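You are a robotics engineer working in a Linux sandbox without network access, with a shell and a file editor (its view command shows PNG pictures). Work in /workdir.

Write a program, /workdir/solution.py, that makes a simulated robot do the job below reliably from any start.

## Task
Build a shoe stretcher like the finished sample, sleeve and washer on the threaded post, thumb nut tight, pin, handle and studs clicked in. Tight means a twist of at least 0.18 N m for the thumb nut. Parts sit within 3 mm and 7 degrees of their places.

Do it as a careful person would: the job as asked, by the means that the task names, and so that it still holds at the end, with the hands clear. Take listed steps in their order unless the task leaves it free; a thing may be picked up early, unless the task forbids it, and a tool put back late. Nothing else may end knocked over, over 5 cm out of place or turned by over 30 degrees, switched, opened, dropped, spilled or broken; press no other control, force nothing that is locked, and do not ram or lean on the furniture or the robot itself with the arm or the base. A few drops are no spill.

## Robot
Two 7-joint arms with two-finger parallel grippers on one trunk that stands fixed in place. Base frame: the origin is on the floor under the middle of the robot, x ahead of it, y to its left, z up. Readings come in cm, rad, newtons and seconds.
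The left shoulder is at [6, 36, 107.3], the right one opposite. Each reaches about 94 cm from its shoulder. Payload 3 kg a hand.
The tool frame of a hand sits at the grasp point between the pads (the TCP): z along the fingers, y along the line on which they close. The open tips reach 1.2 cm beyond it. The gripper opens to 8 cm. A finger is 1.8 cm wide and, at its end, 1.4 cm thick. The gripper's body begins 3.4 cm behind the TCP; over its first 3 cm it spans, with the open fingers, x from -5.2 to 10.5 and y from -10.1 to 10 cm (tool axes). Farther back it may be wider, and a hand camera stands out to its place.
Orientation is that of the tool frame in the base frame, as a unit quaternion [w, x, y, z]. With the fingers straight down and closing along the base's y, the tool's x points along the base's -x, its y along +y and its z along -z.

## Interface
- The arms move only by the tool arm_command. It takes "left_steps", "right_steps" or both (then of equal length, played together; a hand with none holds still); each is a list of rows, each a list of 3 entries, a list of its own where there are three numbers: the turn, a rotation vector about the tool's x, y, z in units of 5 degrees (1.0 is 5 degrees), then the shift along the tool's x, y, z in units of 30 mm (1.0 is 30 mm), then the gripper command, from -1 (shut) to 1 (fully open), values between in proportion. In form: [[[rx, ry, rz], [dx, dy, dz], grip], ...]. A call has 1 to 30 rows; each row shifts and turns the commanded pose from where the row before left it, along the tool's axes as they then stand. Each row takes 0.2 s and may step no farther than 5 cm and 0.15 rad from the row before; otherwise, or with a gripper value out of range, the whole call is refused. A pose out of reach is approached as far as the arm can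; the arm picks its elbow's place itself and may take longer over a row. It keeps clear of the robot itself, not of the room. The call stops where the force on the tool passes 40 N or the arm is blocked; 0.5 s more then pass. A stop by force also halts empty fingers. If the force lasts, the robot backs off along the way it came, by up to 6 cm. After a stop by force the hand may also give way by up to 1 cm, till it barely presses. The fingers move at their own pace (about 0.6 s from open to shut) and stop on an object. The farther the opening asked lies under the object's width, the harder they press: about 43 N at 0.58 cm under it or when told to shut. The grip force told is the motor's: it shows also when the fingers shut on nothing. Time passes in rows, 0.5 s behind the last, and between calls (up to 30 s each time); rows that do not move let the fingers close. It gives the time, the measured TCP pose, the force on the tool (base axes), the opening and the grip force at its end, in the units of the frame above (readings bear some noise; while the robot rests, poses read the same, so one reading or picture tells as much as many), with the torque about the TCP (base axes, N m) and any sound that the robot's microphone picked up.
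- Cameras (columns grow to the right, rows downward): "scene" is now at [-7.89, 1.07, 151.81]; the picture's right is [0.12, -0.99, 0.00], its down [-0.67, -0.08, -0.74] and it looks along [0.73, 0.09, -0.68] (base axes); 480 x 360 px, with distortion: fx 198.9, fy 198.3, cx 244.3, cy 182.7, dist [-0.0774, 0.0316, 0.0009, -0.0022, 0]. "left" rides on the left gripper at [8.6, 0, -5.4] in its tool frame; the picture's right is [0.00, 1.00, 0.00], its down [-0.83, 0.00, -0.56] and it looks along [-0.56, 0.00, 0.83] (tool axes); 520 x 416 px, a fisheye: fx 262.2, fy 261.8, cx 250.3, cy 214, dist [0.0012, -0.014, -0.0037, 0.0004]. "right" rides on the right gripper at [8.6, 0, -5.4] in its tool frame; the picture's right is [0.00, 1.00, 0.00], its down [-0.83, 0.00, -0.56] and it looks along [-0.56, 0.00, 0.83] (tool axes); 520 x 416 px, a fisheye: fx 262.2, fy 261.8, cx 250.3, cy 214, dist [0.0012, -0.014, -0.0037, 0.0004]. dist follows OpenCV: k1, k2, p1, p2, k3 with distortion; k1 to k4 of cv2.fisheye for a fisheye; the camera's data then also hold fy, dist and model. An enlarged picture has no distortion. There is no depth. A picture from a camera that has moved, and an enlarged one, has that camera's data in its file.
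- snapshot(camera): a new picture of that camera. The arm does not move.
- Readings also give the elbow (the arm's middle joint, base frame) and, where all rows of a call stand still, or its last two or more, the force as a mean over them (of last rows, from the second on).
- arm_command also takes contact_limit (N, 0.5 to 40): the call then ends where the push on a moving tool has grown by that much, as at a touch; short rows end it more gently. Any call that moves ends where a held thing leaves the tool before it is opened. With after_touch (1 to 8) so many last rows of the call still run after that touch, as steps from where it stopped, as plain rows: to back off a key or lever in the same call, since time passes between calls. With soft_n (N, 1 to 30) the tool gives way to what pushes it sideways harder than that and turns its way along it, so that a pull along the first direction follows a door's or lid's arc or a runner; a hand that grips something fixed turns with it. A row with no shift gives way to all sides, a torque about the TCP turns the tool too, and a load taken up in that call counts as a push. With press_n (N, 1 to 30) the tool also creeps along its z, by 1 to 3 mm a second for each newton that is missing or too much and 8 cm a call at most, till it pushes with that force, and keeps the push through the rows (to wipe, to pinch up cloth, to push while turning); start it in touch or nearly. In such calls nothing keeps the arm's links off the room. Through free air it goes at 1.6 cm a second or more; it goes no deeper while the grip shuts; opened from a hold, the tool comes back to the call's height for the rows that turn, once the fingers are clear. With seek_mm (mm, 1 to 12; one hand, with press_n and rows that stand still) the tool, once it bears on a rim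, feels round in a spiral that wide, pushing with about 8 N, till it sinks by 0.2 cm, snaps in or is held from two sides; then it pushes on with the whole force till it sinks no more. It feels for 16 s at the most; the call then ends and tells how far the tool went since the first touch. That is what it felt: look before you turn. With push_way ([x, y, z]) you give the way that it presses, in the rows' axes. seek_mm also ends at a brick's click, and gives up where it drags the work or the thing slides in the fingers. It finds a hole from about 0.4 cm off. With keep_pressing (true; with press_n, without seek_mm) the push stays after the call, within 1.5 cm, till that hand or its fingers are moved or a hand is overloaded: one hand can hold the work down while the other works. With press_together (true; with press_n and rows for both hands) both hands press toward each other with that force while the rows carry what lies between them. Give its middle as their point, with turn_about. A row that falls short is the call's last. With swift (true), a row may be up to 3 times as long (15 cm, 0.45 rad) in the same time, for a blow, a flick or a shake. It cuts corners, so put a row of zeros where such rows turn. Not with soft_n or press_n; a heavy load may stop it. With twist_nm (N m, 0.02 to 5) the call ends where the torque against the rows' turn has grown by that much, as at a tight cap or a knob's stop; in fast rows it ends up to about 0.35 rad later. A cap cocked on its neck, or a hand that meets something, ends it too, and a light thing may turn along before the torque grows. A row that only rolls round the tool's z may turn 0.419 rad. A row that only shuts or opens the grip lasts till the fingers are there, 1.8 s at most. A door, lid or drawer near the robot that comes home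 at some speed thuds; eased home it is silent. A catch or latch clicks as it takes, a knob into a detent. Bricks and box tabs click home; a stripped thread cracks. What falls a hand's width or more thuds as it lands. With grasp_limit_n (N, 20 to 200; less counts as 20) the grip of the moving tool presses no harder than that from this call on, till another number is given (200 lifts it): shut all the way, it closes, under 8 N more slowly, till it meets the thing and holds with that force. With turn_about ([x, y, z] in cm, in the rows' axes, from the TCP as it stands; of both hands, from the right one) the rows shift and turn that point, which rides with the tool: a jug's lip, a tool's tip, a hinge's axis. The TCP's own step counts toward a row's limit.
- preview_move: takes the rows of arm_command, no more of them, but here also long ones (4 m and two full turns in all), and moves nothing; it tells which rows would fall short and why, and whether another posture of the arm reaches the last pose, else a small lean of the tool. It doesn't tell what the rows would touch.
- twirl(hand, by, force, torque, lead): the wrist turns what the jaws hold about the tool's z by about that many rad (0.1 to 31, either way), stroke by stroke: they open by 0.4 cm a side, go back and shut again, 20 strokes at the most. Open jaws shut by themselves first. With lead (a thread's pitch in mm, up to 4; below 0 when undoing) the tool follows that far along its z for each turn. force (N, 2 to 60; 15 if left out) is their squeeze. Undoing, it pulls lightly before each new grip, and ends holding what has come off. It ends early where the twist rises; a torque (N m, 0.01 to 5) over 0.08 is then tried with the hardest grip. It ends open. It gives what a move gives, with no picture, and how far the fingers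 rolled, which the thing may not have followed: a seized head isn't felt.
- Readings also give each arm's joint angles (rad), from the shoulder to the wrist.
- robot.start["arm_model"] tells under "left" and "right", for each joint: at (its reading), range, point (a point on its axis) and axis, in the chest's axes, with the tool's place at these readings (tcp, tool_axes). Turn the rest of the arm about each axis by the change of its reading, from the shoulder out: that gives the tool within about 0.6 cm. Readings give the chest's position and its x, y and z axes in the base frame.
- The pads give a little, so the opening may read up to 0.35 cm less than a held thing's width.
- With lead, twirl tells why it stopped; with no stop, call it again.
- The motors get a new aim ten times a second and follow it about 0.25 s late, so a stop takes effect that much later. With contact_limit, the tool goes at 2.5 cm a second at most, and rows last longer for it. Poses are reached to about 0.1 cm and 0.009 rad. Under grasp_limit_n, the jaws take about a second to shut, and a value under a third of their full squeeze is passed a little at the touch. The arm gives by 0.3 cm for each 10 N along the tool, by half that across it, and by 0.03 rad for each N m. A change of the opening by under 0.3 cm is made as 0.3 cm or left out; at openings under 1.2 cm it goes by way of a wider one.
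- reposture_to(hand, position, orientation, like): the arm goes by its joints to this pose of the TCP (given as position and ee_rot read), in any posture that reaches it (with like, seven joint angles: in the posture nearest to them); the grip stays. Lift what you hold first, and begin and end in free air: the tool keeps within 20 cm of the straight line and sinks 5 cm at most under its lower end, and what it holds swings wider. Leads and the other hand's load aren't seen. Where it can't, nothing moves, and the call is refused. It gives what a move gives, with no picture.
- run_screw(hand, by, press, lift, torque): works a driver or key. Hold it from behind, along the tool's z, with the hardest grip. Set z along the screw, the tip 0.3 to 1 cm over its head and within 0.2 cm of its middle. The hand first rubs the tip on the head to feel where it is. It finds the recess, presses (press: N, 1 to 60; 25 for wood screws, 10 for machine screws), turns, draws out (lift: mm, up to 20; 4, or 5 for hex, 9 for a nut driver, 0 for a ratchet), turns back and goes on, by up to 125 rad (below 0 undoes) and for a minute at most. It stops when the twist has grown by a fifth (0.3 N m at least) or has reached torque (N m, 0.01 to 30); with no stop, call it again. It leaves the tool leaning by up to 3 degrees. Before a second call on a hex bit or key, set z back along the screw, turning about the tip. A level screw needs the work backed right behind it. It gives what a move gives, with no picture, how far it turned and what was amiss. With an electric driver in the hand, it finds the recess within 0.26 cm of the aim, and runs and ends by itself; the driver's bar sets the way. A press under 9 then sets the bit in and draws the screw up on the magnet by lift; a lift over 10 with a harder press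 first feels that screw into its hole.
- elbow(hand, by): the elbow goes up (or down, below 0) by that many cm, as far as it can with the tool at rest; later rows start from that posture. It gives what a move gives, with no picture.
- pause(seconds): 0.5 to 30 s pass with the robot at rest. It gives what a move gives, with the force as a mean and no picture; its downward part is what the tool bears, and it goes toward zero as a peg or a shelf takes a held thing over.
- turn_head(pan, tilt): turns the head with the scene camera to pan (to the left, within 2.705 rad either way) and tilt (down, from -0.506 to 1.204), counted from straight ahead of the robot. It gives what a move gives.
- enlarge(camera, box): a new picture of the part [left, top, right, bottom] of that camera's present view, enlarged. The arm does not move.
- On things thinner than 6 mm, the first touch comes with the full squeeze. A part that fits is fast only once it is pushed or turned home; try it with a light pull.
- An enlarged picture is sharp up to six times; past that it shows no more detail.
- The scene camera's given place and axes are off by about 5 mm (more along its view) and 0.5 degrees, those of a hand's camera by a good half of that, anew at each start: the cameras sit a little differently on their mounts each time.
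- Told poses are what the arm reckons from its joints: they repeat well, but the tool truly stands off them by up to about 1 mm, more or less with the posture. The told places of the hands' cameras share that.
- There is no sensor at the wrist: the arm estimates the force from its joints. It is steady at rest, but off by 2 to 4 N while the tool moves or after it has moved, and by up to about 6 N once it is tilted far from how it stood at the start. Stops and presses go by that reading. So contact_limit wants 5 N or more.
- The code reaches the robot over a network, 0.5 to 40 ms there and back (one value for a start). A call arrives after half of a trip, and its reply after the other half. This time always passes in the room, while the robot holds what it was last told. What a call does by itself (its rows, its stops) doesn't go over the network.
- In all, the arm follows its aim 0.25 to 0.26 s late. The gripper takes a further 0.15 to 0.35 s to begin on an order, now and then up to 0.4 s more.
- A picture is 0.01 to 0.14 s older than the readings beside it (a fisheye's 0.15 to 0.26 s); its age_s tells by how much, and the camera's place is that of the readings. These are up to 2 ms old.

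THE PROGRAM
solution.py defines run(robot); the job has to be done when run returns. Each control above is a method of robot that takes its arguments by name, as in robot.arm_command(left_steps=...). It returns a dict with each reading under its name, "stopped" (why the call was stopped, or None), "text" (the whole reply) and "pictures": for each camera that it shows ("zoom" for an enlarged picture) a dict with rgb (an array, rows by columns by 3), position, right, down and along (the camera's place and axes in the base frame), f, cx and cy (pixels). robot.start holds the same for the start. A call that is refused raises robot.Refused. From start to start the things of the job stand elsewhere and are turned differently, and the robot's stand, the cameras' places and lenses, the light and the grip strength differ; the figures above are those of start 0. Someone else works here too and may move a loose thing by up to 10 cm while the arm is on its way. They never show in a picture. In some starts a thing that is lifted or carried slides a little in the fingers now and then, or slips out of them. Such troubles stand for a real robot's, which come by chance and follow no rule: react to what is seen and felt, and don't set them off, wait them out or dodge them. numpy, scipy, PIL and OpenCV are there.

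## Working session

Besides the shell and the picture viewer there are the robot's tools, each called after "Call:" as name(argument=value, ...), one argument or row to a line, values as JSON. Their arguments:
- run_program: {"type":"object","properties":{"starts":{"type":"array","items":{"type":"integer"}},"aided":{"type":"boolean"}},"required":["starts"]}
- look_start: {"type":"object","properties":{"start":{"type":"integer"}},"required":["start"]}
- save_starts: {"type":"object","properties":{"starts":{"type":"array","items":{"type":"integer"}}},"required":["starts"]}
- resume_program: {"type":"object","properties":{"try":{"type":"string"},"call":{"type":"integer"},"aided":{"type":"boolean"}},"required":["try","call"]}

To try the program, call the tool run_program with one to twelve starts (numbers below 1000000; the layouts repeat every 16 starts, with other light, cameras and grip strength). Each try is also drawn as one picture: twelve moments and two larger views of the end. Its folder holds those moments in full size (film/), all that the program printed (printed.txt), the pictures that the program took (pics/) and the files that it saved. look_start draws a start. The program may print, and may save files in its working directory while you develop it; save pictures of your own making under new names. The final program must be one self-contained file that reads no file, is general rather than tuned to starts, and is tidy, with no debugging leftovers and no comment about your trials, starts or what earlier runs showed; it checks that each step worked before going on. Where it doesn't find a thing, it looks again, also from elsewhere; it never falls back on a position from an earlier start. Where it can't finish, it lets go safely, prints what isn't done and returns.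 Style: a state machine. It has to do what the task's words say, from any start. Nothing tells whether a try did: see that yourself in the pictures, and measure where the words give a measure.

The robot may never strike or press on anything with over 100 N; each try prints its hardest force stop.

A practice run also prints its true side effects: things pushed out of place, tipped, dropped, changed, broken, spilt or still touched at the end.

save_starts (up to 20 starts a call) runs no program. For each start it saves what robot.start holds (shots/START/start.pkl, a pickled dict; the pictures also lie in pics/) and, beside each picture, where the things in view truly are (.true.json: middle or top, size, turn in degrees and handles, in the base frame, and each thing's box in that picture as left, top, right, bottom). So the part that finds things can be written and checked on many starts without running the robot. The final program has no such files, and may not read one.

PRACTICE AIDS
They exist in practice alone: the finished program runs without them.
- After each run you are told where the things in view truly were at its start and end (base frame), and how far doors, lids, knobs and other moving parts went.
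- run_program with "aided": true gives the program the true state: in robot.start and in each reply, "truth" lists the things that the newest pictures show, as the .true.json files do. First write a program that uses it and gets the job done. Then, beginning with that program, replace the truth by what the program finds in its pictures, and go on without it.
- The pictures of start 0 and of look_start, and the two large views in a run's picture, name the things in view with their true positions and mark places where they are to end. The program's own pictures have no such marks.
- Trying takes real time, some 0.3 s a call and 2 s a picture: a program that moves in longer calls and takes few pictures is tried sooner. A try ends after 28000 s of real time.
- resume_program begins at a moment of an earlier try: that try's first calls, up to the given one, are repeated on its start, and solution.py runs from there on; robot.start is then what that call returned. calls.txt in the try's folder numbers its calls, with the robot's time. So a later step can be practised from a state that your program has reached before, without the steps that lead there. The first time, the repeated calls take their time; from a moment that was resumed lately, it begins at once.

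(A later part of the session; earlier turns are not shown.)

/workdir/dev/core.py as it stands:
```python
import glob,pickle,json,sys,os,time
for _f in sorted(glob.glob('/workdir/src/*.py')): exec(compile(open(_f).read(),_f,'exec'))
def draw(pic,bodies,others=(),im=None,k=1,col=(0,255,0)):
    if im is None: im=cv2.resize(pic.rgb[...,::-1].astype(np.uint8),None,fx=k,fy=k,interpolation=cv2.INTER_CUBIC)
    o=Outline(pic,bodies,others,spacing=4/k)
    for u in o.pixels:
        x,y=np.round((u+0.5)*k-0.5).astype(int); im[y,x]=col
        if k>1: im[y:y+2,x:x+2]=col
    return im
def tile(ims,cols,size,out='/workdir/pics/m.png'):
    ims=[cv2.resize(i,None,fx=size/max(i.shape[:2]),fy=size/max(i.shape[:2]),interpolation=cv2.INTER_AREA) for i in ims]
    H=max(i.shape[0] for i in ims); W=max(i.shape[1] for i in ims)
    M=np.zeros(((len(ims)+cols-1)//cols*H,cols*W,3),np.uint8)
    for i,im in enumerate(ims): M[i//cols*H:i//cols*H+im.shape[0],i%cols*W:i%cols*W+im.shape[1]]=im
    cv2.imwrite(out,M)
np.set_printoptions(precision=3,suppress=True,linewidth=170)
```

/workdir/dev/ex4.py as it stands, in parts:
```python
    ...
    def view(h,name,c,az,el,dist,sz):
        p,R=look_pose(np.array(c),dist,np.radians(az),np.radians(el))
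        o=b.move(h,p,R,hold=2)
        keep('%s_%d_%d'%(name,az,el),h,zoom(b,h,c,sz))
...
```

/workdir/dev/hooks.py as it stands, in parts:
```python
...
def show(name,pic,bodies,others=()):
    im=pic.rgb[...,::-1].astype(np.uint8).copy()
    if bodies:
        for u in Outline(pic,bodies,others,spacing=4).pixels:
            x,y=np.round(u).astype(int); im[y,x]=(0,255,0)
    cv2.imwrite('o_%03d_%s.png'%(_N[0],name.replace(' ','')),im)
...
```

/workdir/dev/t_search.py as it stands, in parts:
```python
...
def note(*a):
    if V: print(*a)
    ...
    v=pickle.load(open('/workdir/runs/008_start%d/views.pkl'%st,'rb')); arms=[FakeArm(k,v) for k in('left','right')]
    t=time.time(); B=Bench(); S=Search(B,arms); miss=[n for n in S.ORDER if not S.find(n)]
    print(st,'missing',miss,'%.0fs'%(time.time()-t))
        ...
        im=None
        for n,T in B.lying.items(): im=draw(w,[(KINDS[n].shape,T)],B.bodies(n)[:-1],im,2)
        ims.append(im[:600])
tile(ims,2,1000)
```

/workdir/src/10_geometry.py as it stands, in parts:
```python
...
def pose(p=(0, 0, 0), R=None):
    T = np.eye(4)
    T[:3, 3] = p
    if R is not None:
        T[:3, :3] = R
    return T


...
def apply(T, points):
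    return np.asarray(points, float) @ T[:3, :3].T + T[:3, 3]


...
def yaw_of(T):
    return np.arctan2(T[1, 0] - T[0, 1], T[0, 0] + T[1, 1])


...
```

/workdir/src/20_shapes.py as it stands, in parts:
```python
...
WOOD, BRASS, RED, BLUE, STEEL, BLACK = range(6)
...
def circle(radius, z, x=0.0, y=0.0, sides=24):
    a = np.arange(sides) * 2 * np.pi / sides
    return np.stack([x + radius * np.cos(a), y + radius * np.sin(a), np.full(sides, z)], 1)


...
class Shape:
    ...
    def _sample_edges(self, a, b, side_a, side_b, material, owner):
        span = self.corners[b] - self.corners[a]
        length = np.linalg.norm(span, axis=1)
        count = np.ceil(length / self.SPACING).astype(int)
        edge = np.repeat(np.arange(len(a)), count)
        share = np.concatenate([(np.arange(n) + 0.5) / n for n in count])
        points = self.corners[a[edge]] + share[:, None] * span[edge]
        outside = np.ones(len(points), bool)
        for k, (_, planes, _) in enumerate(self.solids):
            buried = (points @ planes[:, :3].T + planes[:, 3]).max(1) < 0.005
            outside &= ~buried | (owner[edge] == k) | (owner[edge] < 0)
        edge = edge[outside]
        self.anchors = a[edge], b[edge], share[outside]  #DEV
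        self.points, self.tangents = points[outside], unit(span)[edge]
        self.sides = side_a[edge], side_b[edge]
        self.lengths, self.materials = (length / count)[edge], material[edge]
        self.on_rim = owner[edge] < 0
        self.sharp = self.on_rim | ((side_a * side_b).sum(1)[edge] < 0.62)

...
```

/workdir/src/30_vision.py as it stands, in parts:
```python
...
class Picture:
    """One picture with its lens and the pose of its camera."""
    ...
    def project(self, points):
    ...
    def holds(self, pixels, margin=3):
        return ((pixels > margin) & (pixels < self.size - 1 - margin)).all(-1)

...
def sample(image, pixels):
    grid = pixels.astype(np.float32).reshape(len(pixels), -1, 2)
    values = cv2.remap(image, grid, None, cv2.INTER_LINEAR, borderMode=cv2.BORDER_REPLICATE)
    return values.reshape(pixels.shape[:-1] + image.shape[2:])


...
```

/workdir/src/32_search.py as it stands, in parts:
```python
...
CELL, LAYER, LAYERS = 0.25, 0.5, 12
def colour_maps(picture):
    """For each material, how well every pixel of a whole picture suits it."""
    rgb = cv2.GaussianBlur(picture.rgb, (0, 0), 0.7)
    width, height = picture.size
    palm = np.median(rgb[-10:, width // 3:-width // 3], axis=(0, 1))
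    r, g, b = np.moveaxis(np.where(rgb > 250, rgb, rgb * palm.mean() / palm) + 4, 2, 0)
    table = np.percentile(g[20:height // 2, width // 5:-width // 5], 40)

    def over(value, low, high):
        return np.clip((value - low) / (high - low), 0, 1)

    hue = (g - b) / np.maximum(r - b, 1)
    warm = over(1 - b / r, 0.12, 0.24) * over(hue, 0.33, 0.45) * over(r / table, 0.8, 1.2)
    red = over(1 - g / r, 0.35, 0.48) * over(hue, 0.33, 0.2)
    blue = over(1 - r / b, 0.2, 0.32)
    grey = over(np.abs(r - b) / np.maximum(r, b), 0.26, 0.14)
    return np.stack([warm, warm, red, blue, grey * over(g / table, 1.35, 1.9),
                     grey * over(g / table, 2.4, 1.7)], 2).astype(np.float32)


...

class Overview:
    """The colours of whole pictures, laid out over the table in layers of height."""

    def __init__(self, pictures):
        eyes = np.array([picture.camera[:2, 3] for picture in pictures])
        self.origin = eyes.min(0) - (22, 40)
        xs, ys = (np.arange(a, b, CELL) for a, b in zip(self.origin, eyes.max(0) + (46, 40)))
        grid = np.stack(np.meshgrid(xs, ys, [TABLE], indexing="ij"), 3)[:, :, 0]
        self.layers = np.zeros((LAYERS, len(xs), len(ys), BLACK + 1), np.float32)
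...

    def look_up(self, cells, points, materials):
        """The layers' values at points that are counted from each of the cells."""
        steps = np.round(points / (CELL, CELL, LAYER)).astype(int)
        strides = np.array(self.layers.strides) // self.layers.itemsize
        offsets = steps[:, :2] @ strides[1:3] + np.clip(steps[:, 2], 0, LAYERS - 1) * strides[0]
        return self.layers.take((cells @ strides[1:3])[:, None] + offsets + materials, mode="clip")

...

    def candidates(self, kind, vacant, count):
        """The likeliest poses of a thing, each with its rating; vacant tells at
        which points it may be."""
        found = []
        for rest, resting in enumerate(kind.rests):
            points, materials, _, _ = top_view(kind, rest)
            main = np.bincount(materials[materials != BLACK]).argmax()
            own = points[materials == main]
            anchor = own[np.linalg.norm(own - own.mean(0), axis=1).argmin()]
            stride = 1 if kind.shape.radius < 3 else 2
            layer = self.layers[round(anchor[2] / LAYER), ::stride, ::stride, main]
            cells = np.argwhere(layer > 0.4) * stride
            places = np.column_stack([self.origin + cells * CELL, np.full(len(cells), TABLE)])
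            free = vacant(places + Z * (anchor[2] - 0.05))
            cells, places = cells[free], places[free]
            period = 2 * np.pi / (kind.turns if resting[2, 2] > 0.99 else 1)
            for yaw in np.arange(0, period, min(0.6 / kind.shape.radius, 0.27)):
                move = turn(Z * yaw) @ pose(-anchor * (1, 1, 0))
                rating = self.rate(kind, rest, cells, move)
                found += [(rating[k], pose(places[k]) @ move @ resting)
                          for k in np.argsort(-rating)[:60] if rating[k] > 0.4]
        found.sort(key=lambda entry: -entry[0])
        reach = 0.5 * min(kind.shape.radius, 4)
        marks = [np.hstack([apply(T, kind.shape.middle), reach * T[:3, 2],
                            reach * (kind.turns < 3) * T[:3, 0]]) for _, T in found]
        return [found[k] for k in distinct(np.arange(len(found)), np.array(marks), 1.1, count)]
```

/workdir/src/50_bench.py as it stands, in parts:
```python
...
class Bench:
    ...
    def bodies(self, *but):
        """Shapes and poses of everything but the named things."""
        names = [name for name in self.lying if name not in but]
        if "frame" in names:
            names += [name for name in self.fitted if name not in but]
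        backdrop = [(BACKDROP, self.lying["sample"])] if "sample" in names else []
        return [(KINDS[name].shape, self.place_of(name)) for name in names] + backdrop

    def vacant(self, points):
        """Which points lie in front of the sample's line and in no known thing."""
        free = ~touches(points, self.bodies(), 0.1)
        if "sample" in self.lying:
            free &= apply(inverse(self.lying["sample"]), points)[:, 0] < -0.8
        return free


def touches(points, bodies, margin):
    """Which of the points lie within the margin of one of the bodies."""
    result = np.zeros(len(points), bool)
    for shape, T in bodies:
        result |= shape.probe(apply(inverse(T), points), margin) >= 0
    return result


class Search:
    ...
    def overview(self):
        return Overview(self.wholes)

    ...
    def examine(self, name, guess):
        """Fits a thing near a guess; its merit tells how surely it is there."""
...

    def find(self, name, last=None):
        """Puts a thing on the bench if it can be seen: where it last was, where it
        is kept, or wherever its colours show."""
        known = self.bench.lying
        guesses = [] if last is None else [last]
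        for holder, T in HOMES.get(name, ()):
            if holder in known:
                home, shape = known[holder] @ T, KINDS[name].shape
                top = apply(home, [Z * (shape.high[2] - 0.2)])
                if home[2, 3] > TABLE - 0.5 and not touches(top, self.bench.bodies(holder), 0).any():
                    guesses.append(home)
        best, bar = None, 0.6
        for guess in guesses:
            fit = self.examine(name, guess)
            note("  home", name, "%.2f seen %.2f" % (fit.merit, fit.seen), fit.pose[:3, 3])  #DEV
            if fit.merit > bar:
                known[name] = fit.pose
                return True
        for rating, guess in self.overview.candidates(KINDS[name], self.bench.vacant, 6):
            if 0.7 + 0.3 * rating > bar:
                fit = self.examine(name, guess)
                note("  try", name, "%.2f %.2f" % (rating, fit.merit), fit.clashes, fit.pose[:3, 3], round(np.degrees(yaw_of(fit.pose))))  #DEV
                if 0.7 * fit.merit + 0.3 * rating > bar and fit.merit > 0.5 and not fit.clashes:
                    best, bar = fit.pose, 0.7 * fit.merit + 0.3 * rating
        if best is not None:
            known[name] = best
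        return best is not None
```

View /workdir/pics/m.png

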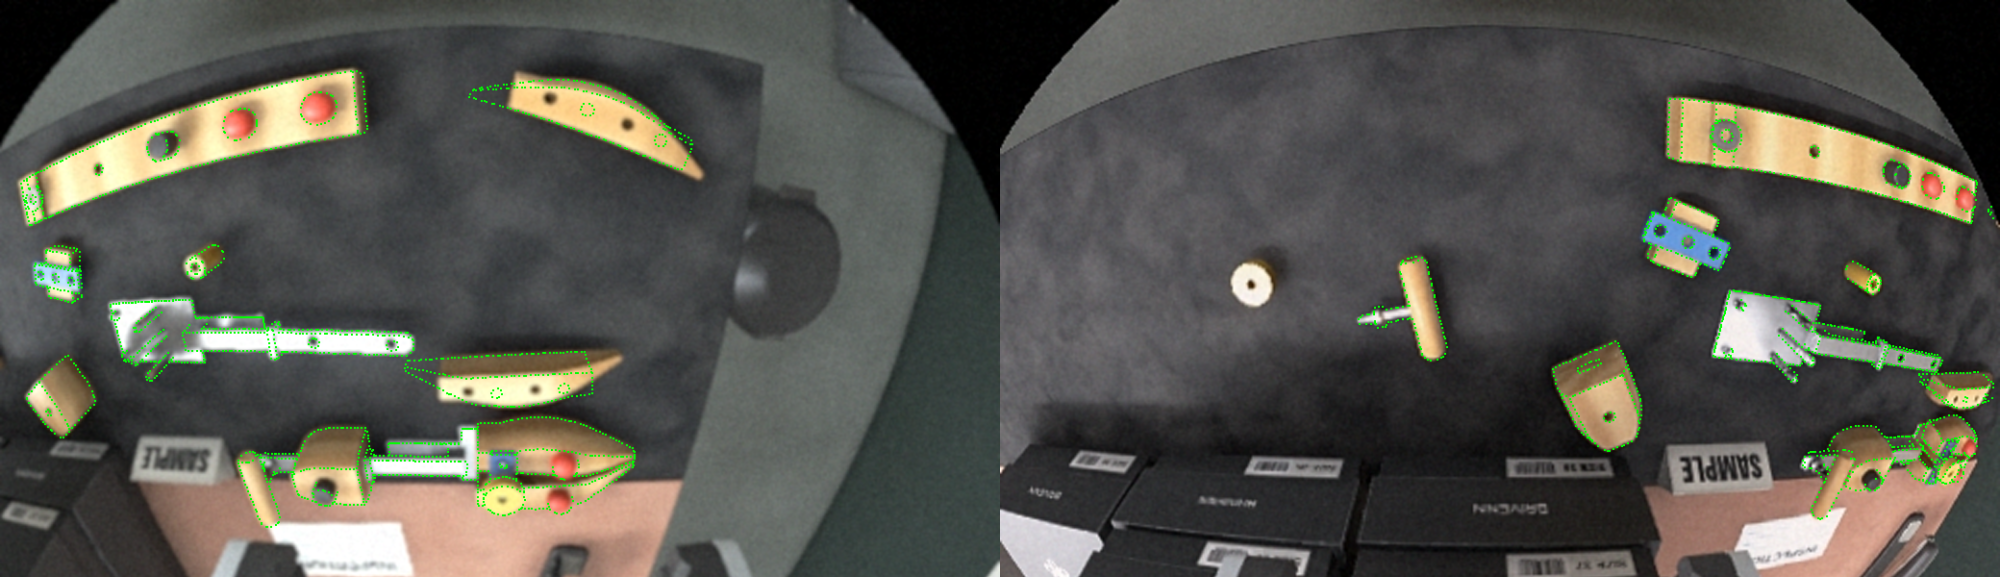

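```bash
cd /workdir && cat tab2.py; python3 - <<'E'
import json,glob
for s in range(16):
    d={}
    for f in glob.glob('shots/%d/**/*.true.json'%s,recursive=True):
        j=json.load(open(f))
        for t in (j if isinstance(j,list) else j.get('things',j.get('truth',[]))): d[t['name']]=t
    if s==0: print(list(d.values())[0])
    print(s,'; '.join('%s %.0f,%.0f,%s'%(n.replace('stretcher','').replace('finished','').strip()[:8],*t['centre'][:2],round(t.get('yaw',0))) for n,t in sorted(d.items()) if 'centre' in t))
E
```

```text
import json,glob,pickle,sys
import numpy as np, cv2
ims=[]
for s in range(16):
    T={}
    for f in glob.glob(f'shots/{s}/pics/*.true.json'):
        for t in json.load(open(f))['things']:
            T[(t['name'],tuple(t['centre']))]=t
    d=pickle.load(open(f'shots/{s}/start.pkl','rb'))
    out=[]
    for k in sorted(T):
        t=T[k]
        if any(w in t['name'] for w in ['stud','lock','washer','rest','box']): continue
        out.append('%s %.0f,%.0f y%.0f%s'%(t['name'].replace('stretcher','').replace('spreader','').strip()[:7],t['centre'][0],t['centre'][1],t['yaw'],' T%d'%t['tilt'] if t['tilt'] else ''))
    print(s,' | '.join(out))
{'name': 'stretcher frame', 'centre': [75.4, 11.8, 78.4], 'size': [5.0, 23.9, 4.8], 'yaw': 177.0, 'tilt': 0, 'foot_top_z': [76.0, 80.8], 'box': [113, 239, 248, 279]}
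0 bridge p 69,-4,-106; sample 86,25,0; left toe 62,36,-12; lock pin 62,10,-88; peg bloc 62,8,-88; pressure 62,15,-88; rest blo 69,-4,-106; right to 79,31,-1; spreader 70,10,-7; frame 75,12,177; handle 74,-21,-170; heel 80,-8,117; thumb nu 71,-30,-109; washer 62,-3,-88
1 bridge p 68,-35,-99; sample 86,5,0; left toe 70,13,7; lock pin 62,-10,-88; peg bloc 62,-12,-88; pressure 62,-5,-88; rest blo 68,-35,-99; right to 78,16,-11; spreader 63,6,151; frame 71,-8,-6; handle 79,-22,5; heel 78,-46,-160; thumb nu 68,-46,-159; washer 63,-23,-88
2 bridge p 56,-19,-100; empty si 95,-25,-90; sample 81,15,0; left toe 63,23,0; lock pin 59,1,-87; pressure 59,6,-87; rest blo 56,-19,-100; right to 71,23,26; shoe box 95,-25,-90; spreader 56,20,-6; frame 67,-1,7; handle 59,-6,-87; heel 67,-27,-25; thumb nu 76,-20,-6; washer 60,-12,-87
3 bridge p 65,-30,-59; sample 86,10,0; left toe 61,17,-3; lock pin 63,-4,-95; peg bloc 63,-6,-95; pressure 64,1,-95; rest blo 65,-30,-59; right to 76,18,8; spreader 71,-18,-74; frame 78,-13,4; handle 66,-12,138; heel 69,-41,-67; thumb nu 73,-30,-27; washer 62,-17,-95
4 bridge p 56,-26,-109; sample 81,10,0; left toe 62,20,-15; lock pin 58,-3,-81; peg bloc 58,-5,-81; pressure 57,2,-81; rest blo 56,-26,-109; right to 71,20,7; spreader 69,11,90; frame 70,-12,4; handle 74,-16,85; heel 64,-45,-35; thumb nu 64,-30,-176; washer 60,-16,-81
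5 bridge p 37,-10,-105; empty si 75,-15,-90; sample 61,25,0; left toe 42,34,-19; lock pin 37,10,-94; pressure 37,14,-94; rest blo 37,-10,-105; right to 53,32,-13; shoe box 75,-15,-90; spreader 54,22,-74; frame 45,9,-3; handle 51,-12,1; heel 42,-28,22; thumb nu 43,-18,50; washer 36,-4,-94
6 bridge p 74,-12,-71; sample 91,15,0; left toe 71,27,-5; lock pin 67,4,-88; peg bloc 67,2,-88; pressure 67,8,-88; rest blo 74,-12,-71; right to 81,27,10; spreader 78,14,-128; frame 83,-4,-3; handle 79,-5,-90; heel 76,-22,-126; thumb nu 82,-32,-44; washer 67,-10,-88
7 bridge p 70,-15,-72; sample 86,15,0; left toe 63,22,-12; lock pin 63,0,-90; peg bloc 63,-2,-90; pressure 63,5,-90; rest blo 70,-15,-72; right to 76,25,-4; shoe box 100,-25,-90; spreader 70,1,-152; frame 77,3,-4; handle 69,-8,92; heel 72,-26,-42; thumb nu 71,-35,-31; washer 63,-13,-90
8 bridge p 69,-31,-68; left toe 70,20,-28; lock pin 70,-2,-94; peg bloc 70,-4,-94; pressure 71,3,-94; rest blo 69,-31,-68; right to 81,21,16; spreader 80,-22,38; frame 79,-4,10; handle 79,-29,178; heel 79,-41,-56; thumb nu 72,-44,-111; washer 69,-15,-94
9 bridge p 69,-16,-98; sample 91,15,0; left toe 70,26,9; lock pin 66,6,-85; peg bloc 67,4,-85; pressure 66,11,-85; rest blo 69,-16,-98; right to 83,19,7; spreader 86,-9,84; frame 79,-5,0; handle 70,-11,-93; heel 76,-26,103; thumb nu 82,-35,65; washer 68,-7,-85
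10 bridge p 48,-34,-68; empty si 85,-35,-90; left toe 48,10,-8; lock pin 47,-10,-89; pressure 47,-5,-89; rest blo 48,-34,-68; right to 60,15,3; shoe box 85,-35,-91; spreader 63,4,64; frame 56,-9,6; handle 47,-16,-89; heel 58,-35,171; thumb nu 65,-52,131; washer 47,-23,-89
11 bridge p 48,-15,-120; empty si 85,-15,-90; left toe 47,32,3; lock pin 46,11,-88; peg bloc 46,9,-88; pressure 46,16,-88; rest blo 48,-15,-120; right to 63,34,8; shoe box 85,-15,-90; spreader 56,26,-34; frame 62,6,1; handle 57,-14,-24; heel 54,-26,-18; thumb nu 55,-3,-37; washer 46,-2,-88
12 bridge p 56,-17,-90; sample 76,15,0; left toe 55,25,1; lock pin 53,4,-88; peg bloc 54,2,-88; pressure 53,9,-88; rest blo 56,-17,-90; right to 65,26,11; shoe box 90,-25,-90; spreader 64,10,150; frame 62,-10,0; handle 67,-23,34; heel 67,-40,-107; thumb nu 52,-33,148; washer 54,-9,-88
13 bridge p 68,-25,-104; sample 86,15,0; left toe 66,27,19; lock pin 63,1,-88; peg bloc 64,-1,-88; pressure 63,6,-88; rest blo 68,-25,-104; right to 74,25,-1; shoe box 100,-25,-90; spreader 79,20,113; frame 74,3,-6; handle 69,-7,-113; heel 71,-36,-118; thumb nu 80,-17,-124; washer 64,-12,-88
14 bridge p 52,-13,-125; sample 76,25,0; left toe 59,30,-6; lock pin 52,20,-86; peg bloc 52,18,-86; pressure 52,25,-86; rest blo 52,-13,-125; right to 67,28,-11; shoe box 90,-15,-90; spreader 69,-6,-52; frame 60,6,4; handle 60,-13,-10; heel 61,-24,-144; thumb nu 50,-23,-176; washer 53,7,-86
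15 bridge p 47,-29,-88; empty si 85,-30,-90; sample 71,10,0; left toe 55,15,0; lock pin 48,-6,-84; pressure 47,-1,-84; rest blo 47,-29,-88; right to 63,21,-12; shoe box 85,-30,-90; spreader 47,23,-175; frame 61,-5,-3; handle 61,-28,-122; heel 51,-36,-96; thumb nu 51,-44,-14; washer 49,-19,-84
```

```bash
cd /workdir && cat > dev/t_col.py <<'E'
exec(open('/workdir/dev/core.py').read())
ims=[]
for st in [int(a) for a in sys.argv[1:]]:
    v=pickle.load(open('/workdir/runs/008_start%d/views.pkl'%st,'rb'))
    for side in('left','right'):
        p=v['s_'+side]; P=Picture(dict(p,rgb=p['rgb'] if p['rgb'].ndim==3 else cv2.imdecode(p['rgb'],1)))
        c=colour_maps(P); pal=np.array([(0,200,255),(0,0,0),(0,0,255),(255,0,0),(160,160,160),(0,0,0)],float)
        ims+=[P.rgb[:280,:,::-1].astype(np.uint8),np.clip(c@pal,0,255).astype(np.uint8)[:280]]
tile(ims,4,500)
E
python3 dev/t_col.py 0 2 3 4 6 9
```

```text
(no output)
```

View /workdir/pics/m.png

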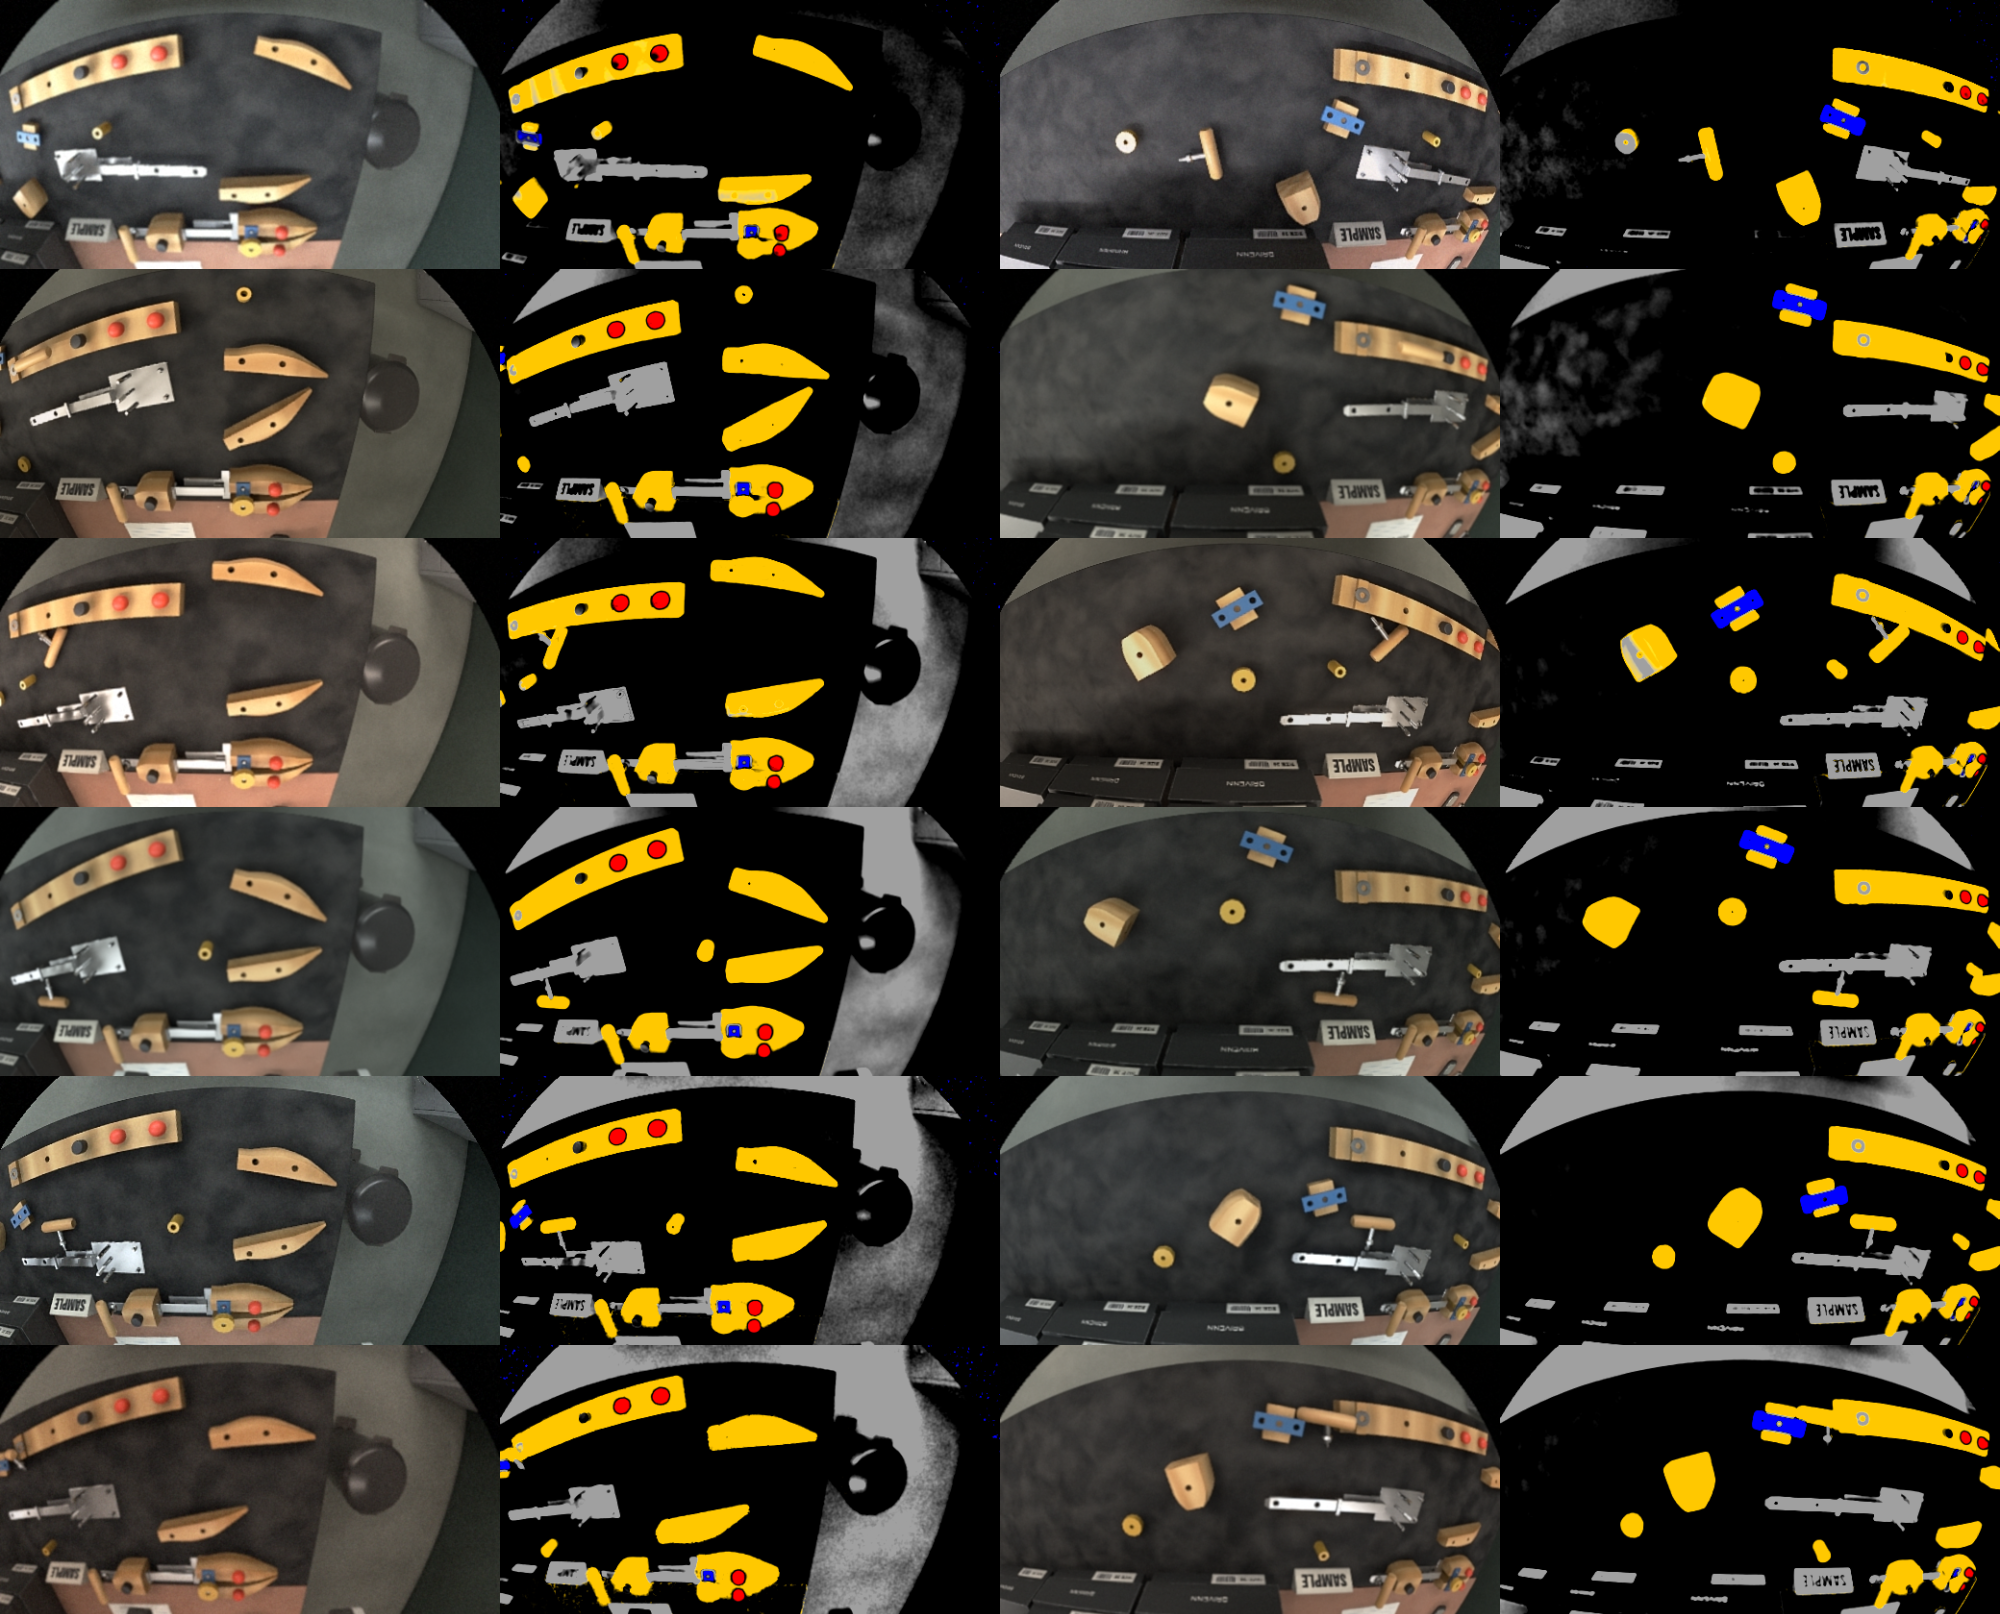

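```bash
cd /workdir && python3 - <<'E'
import re
f='src/32_search.py'; s=open(f).read()
s=s.replace("""    red = over(1 - g / r""","""    warm = np.maximum(warm, 0.9 * over(rgb[..., 0], 244, 252) * over(rgb[..., 1], 205, 225))
    red = over(1 - g / r""")
open(f,'w').write(s)
E
timeout 550 python3 dev/t_search.py 0 -v 2>&1 | grep -E "toe|nut|missing"; timeout 550 python3 dev/t_search.py 2 3 4 6 9 -v > /tmp/s.txt 2>&1; grep -E "missing" /tmp/s.txt
```

```text
  try right toe 0.90 0.60 False [64.7 36.7 76. ] 160
  try right toe 0.82 0.34 False [80.4 32.8 76. ] 176
  try right toe 0.81 0.38 False [65.8 37.5 76. ] 146
  try right toe 0.80 0.60 False [64.7 36.6 76. ] 160
  try right toe 0.77 0.37 False [80.4 33.2 76. ] 175
  try right toe 0.76 0.33 True [84.8 20.6 76. ] -150
  try left toe 0.81 0.58 False [76.4 33.4 76.1] -172
  try left toe 0.77 0.56 False [76.4 33.4 76. ] -172
  try left toe 0.75 0.43 False [81.5 28.  76. ] 22
  try left toe 0.75 0.57 False [76.5 32.7 76.1] -172
  try left toe 0.74 0.24 True [59.9  2.  76. ] -160
  try left toe 0.72 0.57 False [76.5 32.7 76. ] -172
  try nut 0.63 0.36 True [83.7 18.4 76. ] 15
  try nut 0.63 0.39 True [76.9 35.4 76. ] 14
  try nut 0.61 0.30 False [69.  10.4 76.1] 15
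  try nut 0.61 0.46 True [61.8 -4.7 76. ] 7
  try nut 0.56 0.76 True [ 78.6 -10.   76. ] 20
  try nut 0.56 0.48 True [77.2 -8.3 76. ] 10
0 missing ['nut'] 16s
2 missing [] 10s
3 missing [] 13s
4 missing [] 12s
6 missing [] 14s
9 missing ['handle'] 12s
```

View /workdir/pics/m.png

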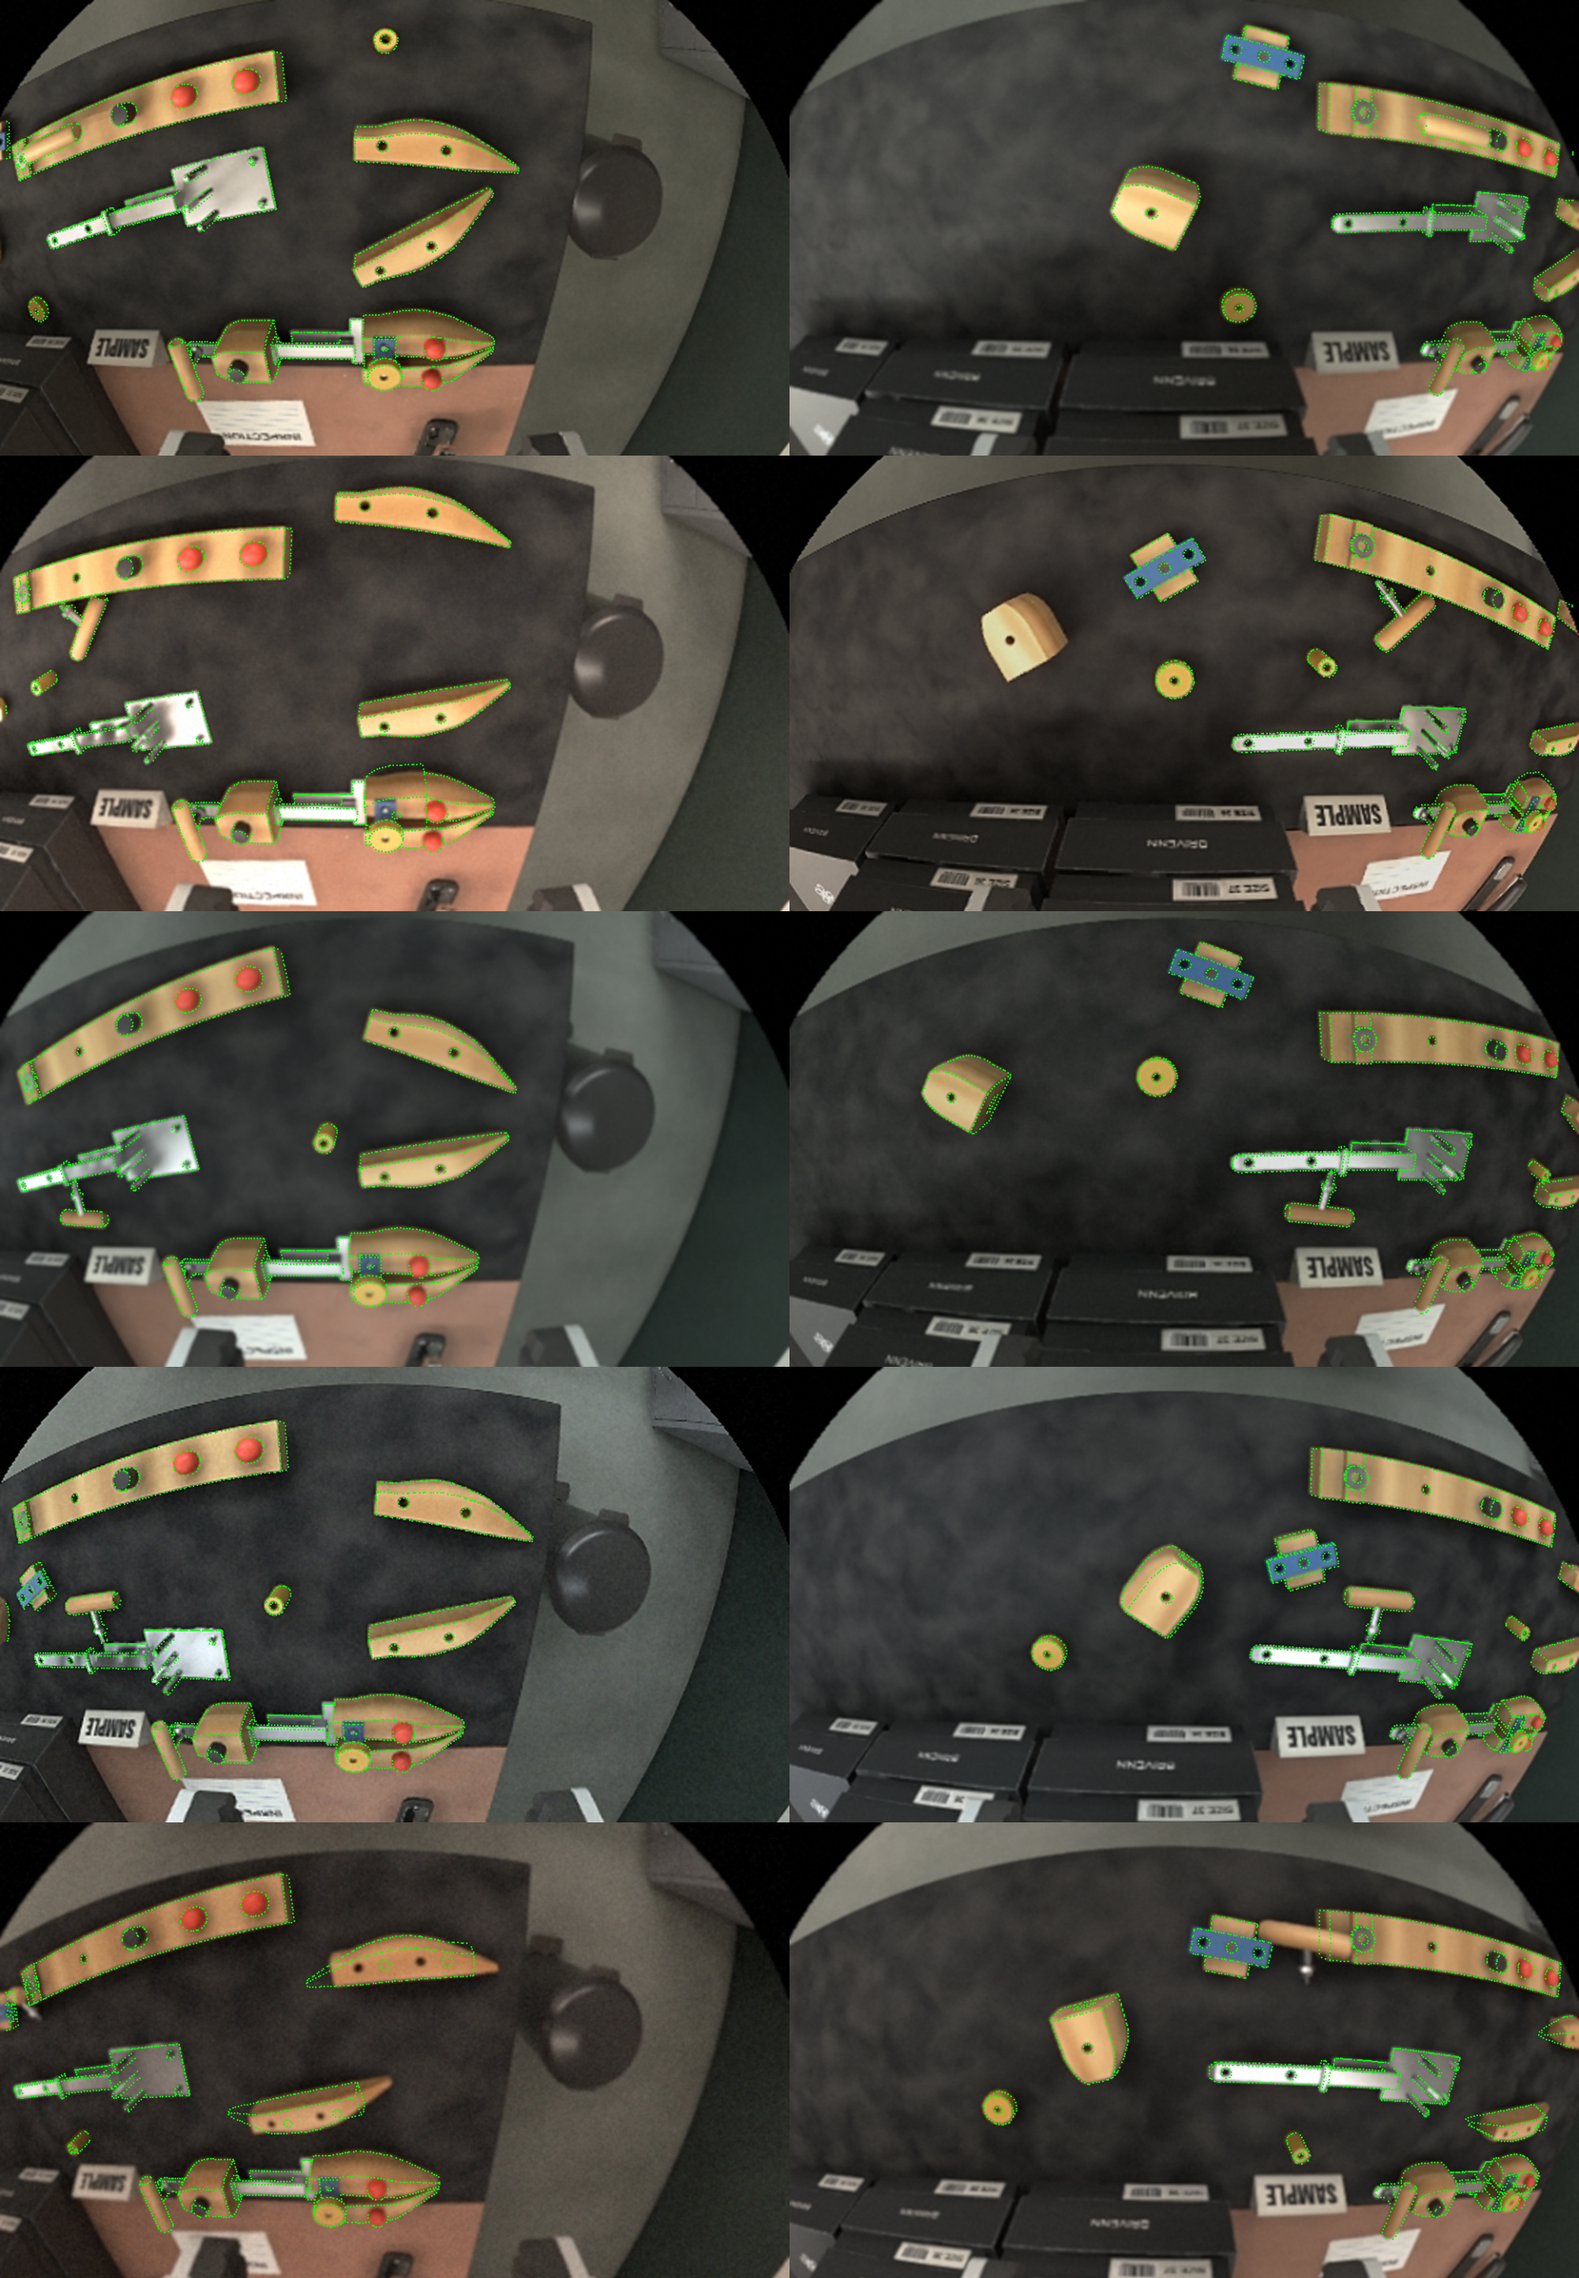

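```bash
cd /workdir && python3 - <<'E'
exec(open('/workdir/dev/core.py').read())
for st,xy in((0,(131,146)),(3,(143,122))):
    v=pickle.load(open('/workdir/runs/008_start%d/views.pkl'%st,'rb')); p=v['s_right']; im=p['rgb'] if p['rgb'].ndim==3 else cv2.imdecode(p['rgb'],1)
    print(im[xy[1],xy[0]-8:xy[0]+8:2].tolist(), np.percentile(im.reshape(-1,3),99.9,axis=0), np.median(im[-10:,173:-173],axis=(0,1)))
for st in range(16):
    d=pickle.load(open('shots/%d/start.pkl'%st,'rb'))
    print(st,[(np.percentile(d['pictures'][c]['rgb'].reshape(-1,3),99.95,axis=0),np.median(d['pictures'][c]['rgb'][-10:,173:-173],axis=(0,1))) for c in('left','right')])
E
```

```text
[[243, 236, 225], [248, 240, 230], [249, 241, 225], [111, 93, 73], [145, 128, 105], [248, 234, 217], [250, 241, 226], [249, 241, 223]] [253. 245. 244.] [128. 126. 126.]
[[220, 212, 160], [221, 215, 165], [220, 217, 169], [215, 201, 161], [78, 49, 21], [71, 39, 16], [73, 48, 17], [223, 208, 158]] [230. 225. 222.] [181. 169. 153.]
0 [(array([255., 255., 255.]), array([154., 159., 159.])), (array([255., 255., 255.]), array([131., 129., 128.]))]
1 [(array([255., 252., 248.]), array([192., 184., 171.])), (array([255., 255., 252.]), array([226., 221., 205.]))]
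2 [(array([255., 249., 244.]), array([135., 128., 116.])), (array([255., 255., 255.]), array([147., 147., 139.]))]
3 [(array([255., 250., 233.]), array([192., 176., 159.])), (array([245., 239., 232.]), array([202., 190., 173.]))]
4 [(array([223., 230., 226.]), array([162.5, 169. , 164. ])), (array([208.   , 192.   , 180.841]), array([153., 156., 147.]))]
5 [(array([250., 255., 255.]), array([146., 151., 153.])), (array([241., 249., 246.]), array([140., 140., 135.]))]
6 [(array([229., 228., 226.]), array([175., 180., 177.])), (array([234., 235., 234.]), array([193., 199., 196.]))]
7 [(array([254.   , 248.841, 244.   ]), array([173., 167., 158.])), (array([255., 255., 255.]), array([139., 137., 131.]))]
8 [(array([255., 247., 237.]), array([152.5, 143. , 126. ])), (array([255., 247., 240.]), array([163., 159., 147.]))]
9 [(array([208., 191., 177.]), array([150., 137., 126.])), (array([210., 205., 198.]), array([146., 141., 133.]))]
10 [(array([255., 255., 255.]), array([188., 181., 176.])), (array([236., 241., 240.]), array([160., 160., 157.]))]
11 [(array([255., 255., 255.]), array([167., 170., 169.])), (array([245., 231., 229.]), array([163., 162., 161.]))]
12 [(array([255., 255., 255.]), array([174., 165., 156.])), (array([243., 229., 212.]), array([160., 143., 131.]))]
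13 [(array([255., 255., 255.]), array([159., 157., 142.])), (array([222.   , 227.841, 235.   ]), array([158., 162., 160.]))]
14 [(array([244.841, 242.   , 240.   ]), array([154., 152., 145.])), (array([255., 255., 255.]), array([162., 159., 153.]))]
15 [(array([248., 252., 254.]), array([183., 184., 182.])), (array([255., 251., 251.]), array([191., 186., 184.]))]
```

```bash
cd /workdir && python3 - <<'E'
f='src/32_search.py'; s=open(f).read()
s=s.replace("""0.9 * over(rgb[..., 0], 244, 252) * over(rgb[..., 1], 205, 225))""","""0.9 * over(np.minimum(r, g) / np.percentile(r, 99.95), 0.82, 0.9))""")
s=s.replace("np.where(rgb > 250, rgb, rgb * palm.mean() / palm) + 4","rgb * palm.mean() / palm + 4")
a=s.index("class Overview:"); b=s.index("    def look_up")
s=s[:a]+'''def paint(image, picture, bodies, value):
    """Covers the bodies in an image of the picture's size."""
    for shape, T in bodies:
        for k, (corners, _, _) in enumerate(shape.solids):
            pixels = picture.project(apply(T, np.vstack([corners, shape.points[shape.owners == k]])))
            outline = cv2.convexHull(pixels.round().astype(np.int32))
            cv2.fillConvexPoly(image, outline, value)
            cv2.polylines(image, [outline], True, value, 2)
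    return image


class Overview:
    """The colours of whole pictures, laid out over the table in layers of height."""

    def __init__(self, pictures):
        eyes = np.array([picture.camera[:2, 3] for picture in pictures])
        self.origin = eyes.min(0) - (22, 40)
        xs, ys = (np.arange(a, b, CELL) for a, b in zip(self.origin, eyes.max(0) + (46, 40)))
        heights = TABLE + LAYER * np.arange(LAYERS)
        grid = np.stack(np.meshgrid(heights, xs, ys, indexing="ij"), 3)[..., [1, 2, 0]]
        self.layers = np.zeros(grid.shape[:3] + (BLACK + 1,), np.float32)
        self.views = []
        for picture in pictures:
            pixels = picture.project(grid).astype(np.float32)
            lens = np.zeros(picture.rgb.shape[:2], np.float32)
            cv2.circle(lens, picture.centre.astype(int).tolist(), int(picture.focal[0]), 1, -1)
            weight = (30 / np.linalg.norm(grid - picture.camera[:3, 3], axis=3)) ** 8
            weight *= sample(paint(lens, picture, picture.hand, 0), pixels) * picture.holds(pixels, 0)
            self.views.append((picture, colour_maps(picture), pixels, weight))

    def lay_out(self, materials, known):
        """Fills the layers for some materials; known bodies count neither for nor against."""
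        self.layers[:] = 0
        total = 1e-9 + sum(view[3] for view in self.views)
        for picture, colours, pixels, weight in self.views:
            covered = paint(np.zeros(colours.shape[:2], np.uint8), picture, known, 1)
            for material in materials:
                image = np.where(covered, np.float32(0.4), colours[..., material])
                self.layers[..., material] += sample(image, pixels) * weight / total

'''+s[b:]
s=s.replace('''    def candidates(self, kind, vacant, count):
        """The likeliest poses of a thing, each with its rating; vacant tells at
        which points it may be."""
        found = []
''','''    def candidates(self, kind, bench, count):
        """The likeliest poses of a thing among those on the bench, each with its rating."""
        self.lay_out({material for _, _, material in kind.shape.solids}, bench.bodies("backdrop"))
        found = []
''').replace("free = vacant(","free = bench.vacant(")
open(f,'w').write(s)
f='src/20_shapes.py'; s=open(f).read()
s=s.replace("        self.on_rim = owner[edge] < 0\n","        self.owners, self.on_rim = owner[edge], owner[edge] < 0\n")
open(f,'w').write(s)
f='src/50_bench.py'; s=open(f).read()
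s=s.replace('''if "sample" in names else []''','''if "sample" in names and "backdrop" not in but else []''')
a=s.index("    def find(")
s=s[:a]+'''    def guesses(self, name, last):
        """Where a thing may be: where it last was, where it is kept, where its colours show."""
        if last is not None:
            yield 1.0, last
        for holder, T in HOMES.get(name, ()):
            if holder in self.bench.lying:
                home = self.bench.lying[holder] @ T
                top = apply(home, [Z * (KINDS[name].shape.high[2] - 0.2)])
                if home[2, 3] > TABLE - 0.5 and not touches(top, self.bench.bodies(holder), 0).any():
                    yield 1.0, home
        yield from self.overview.candidates(KINDS[name], self.bench, 8)

    def find(self, name, bar, last=None):
        """Puts a thing on the bench if it is seen more surely than the bar."""
        best = None
        for rating, guess in self.guesses(name, last):
            if 0.75 + 0.25 * rating > bar:
                fit = self.examine(name, guess)
                note("  try", name, "%.2f %.2f" % (rating, fit.merit), fit.clashes, fit.pose[:3, 3], round(np.degrees(yaw_of(fit.pose))))  #DEV
                if 0.75 * fit.merit + 0.25 * rating > bar and not fit.clashes:
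                    best, bar = fit.pose, 0.75 * fit.merit + 0.25 * rating
                    if rating == 1.0 and bar > 0.8:
                        break
        if best is not None:
            note("found", name, "%.2f" % bar, best[:3, 3], round(np.degrees(yaw_of(best))))  #DEV
            self.bench.lying[name] = best
        return best is not None

    def find_all(self):
        for bar, name in itertools.product((0.76, 0.66), self.ORDER):
            if name not in self.bench.lying:
                self.find(name, bar - 0.08 * (name in ("sample", "frame")))
'''
open(f,'w').write(s)
f='dev/t_search.py'; s=open(f).read()
s=s.replace("miss=[n for n in S.ORDER if not S.find(n)]","S.find_all(); miss=[n for n in S.ORDER if n not in B.lying]")
s=s.replace("B.bodies(n)[:-1]","B.bodies(n,'backdrop')").replace("tile(ims,2,1000)","tile(ims,2,800)")
open(f,'w').write(s)
E
(timeout 550 python3 dev/t_search.py 2 4 6 -v > /tmp/s1.txt 2>&1 &  sleep 20; timeout 550 python3 dev/t_search.py 0 3 9 -v > /tmp/s.txt 2>&1; wait); cat /tmp/s1.txt /tmp/s.txt | grep -E "^found|missing|Error" | sed 's/found //' | tr '\n' ';' | sed 's/s;/s\n/g'
```

```text
(no output)
```

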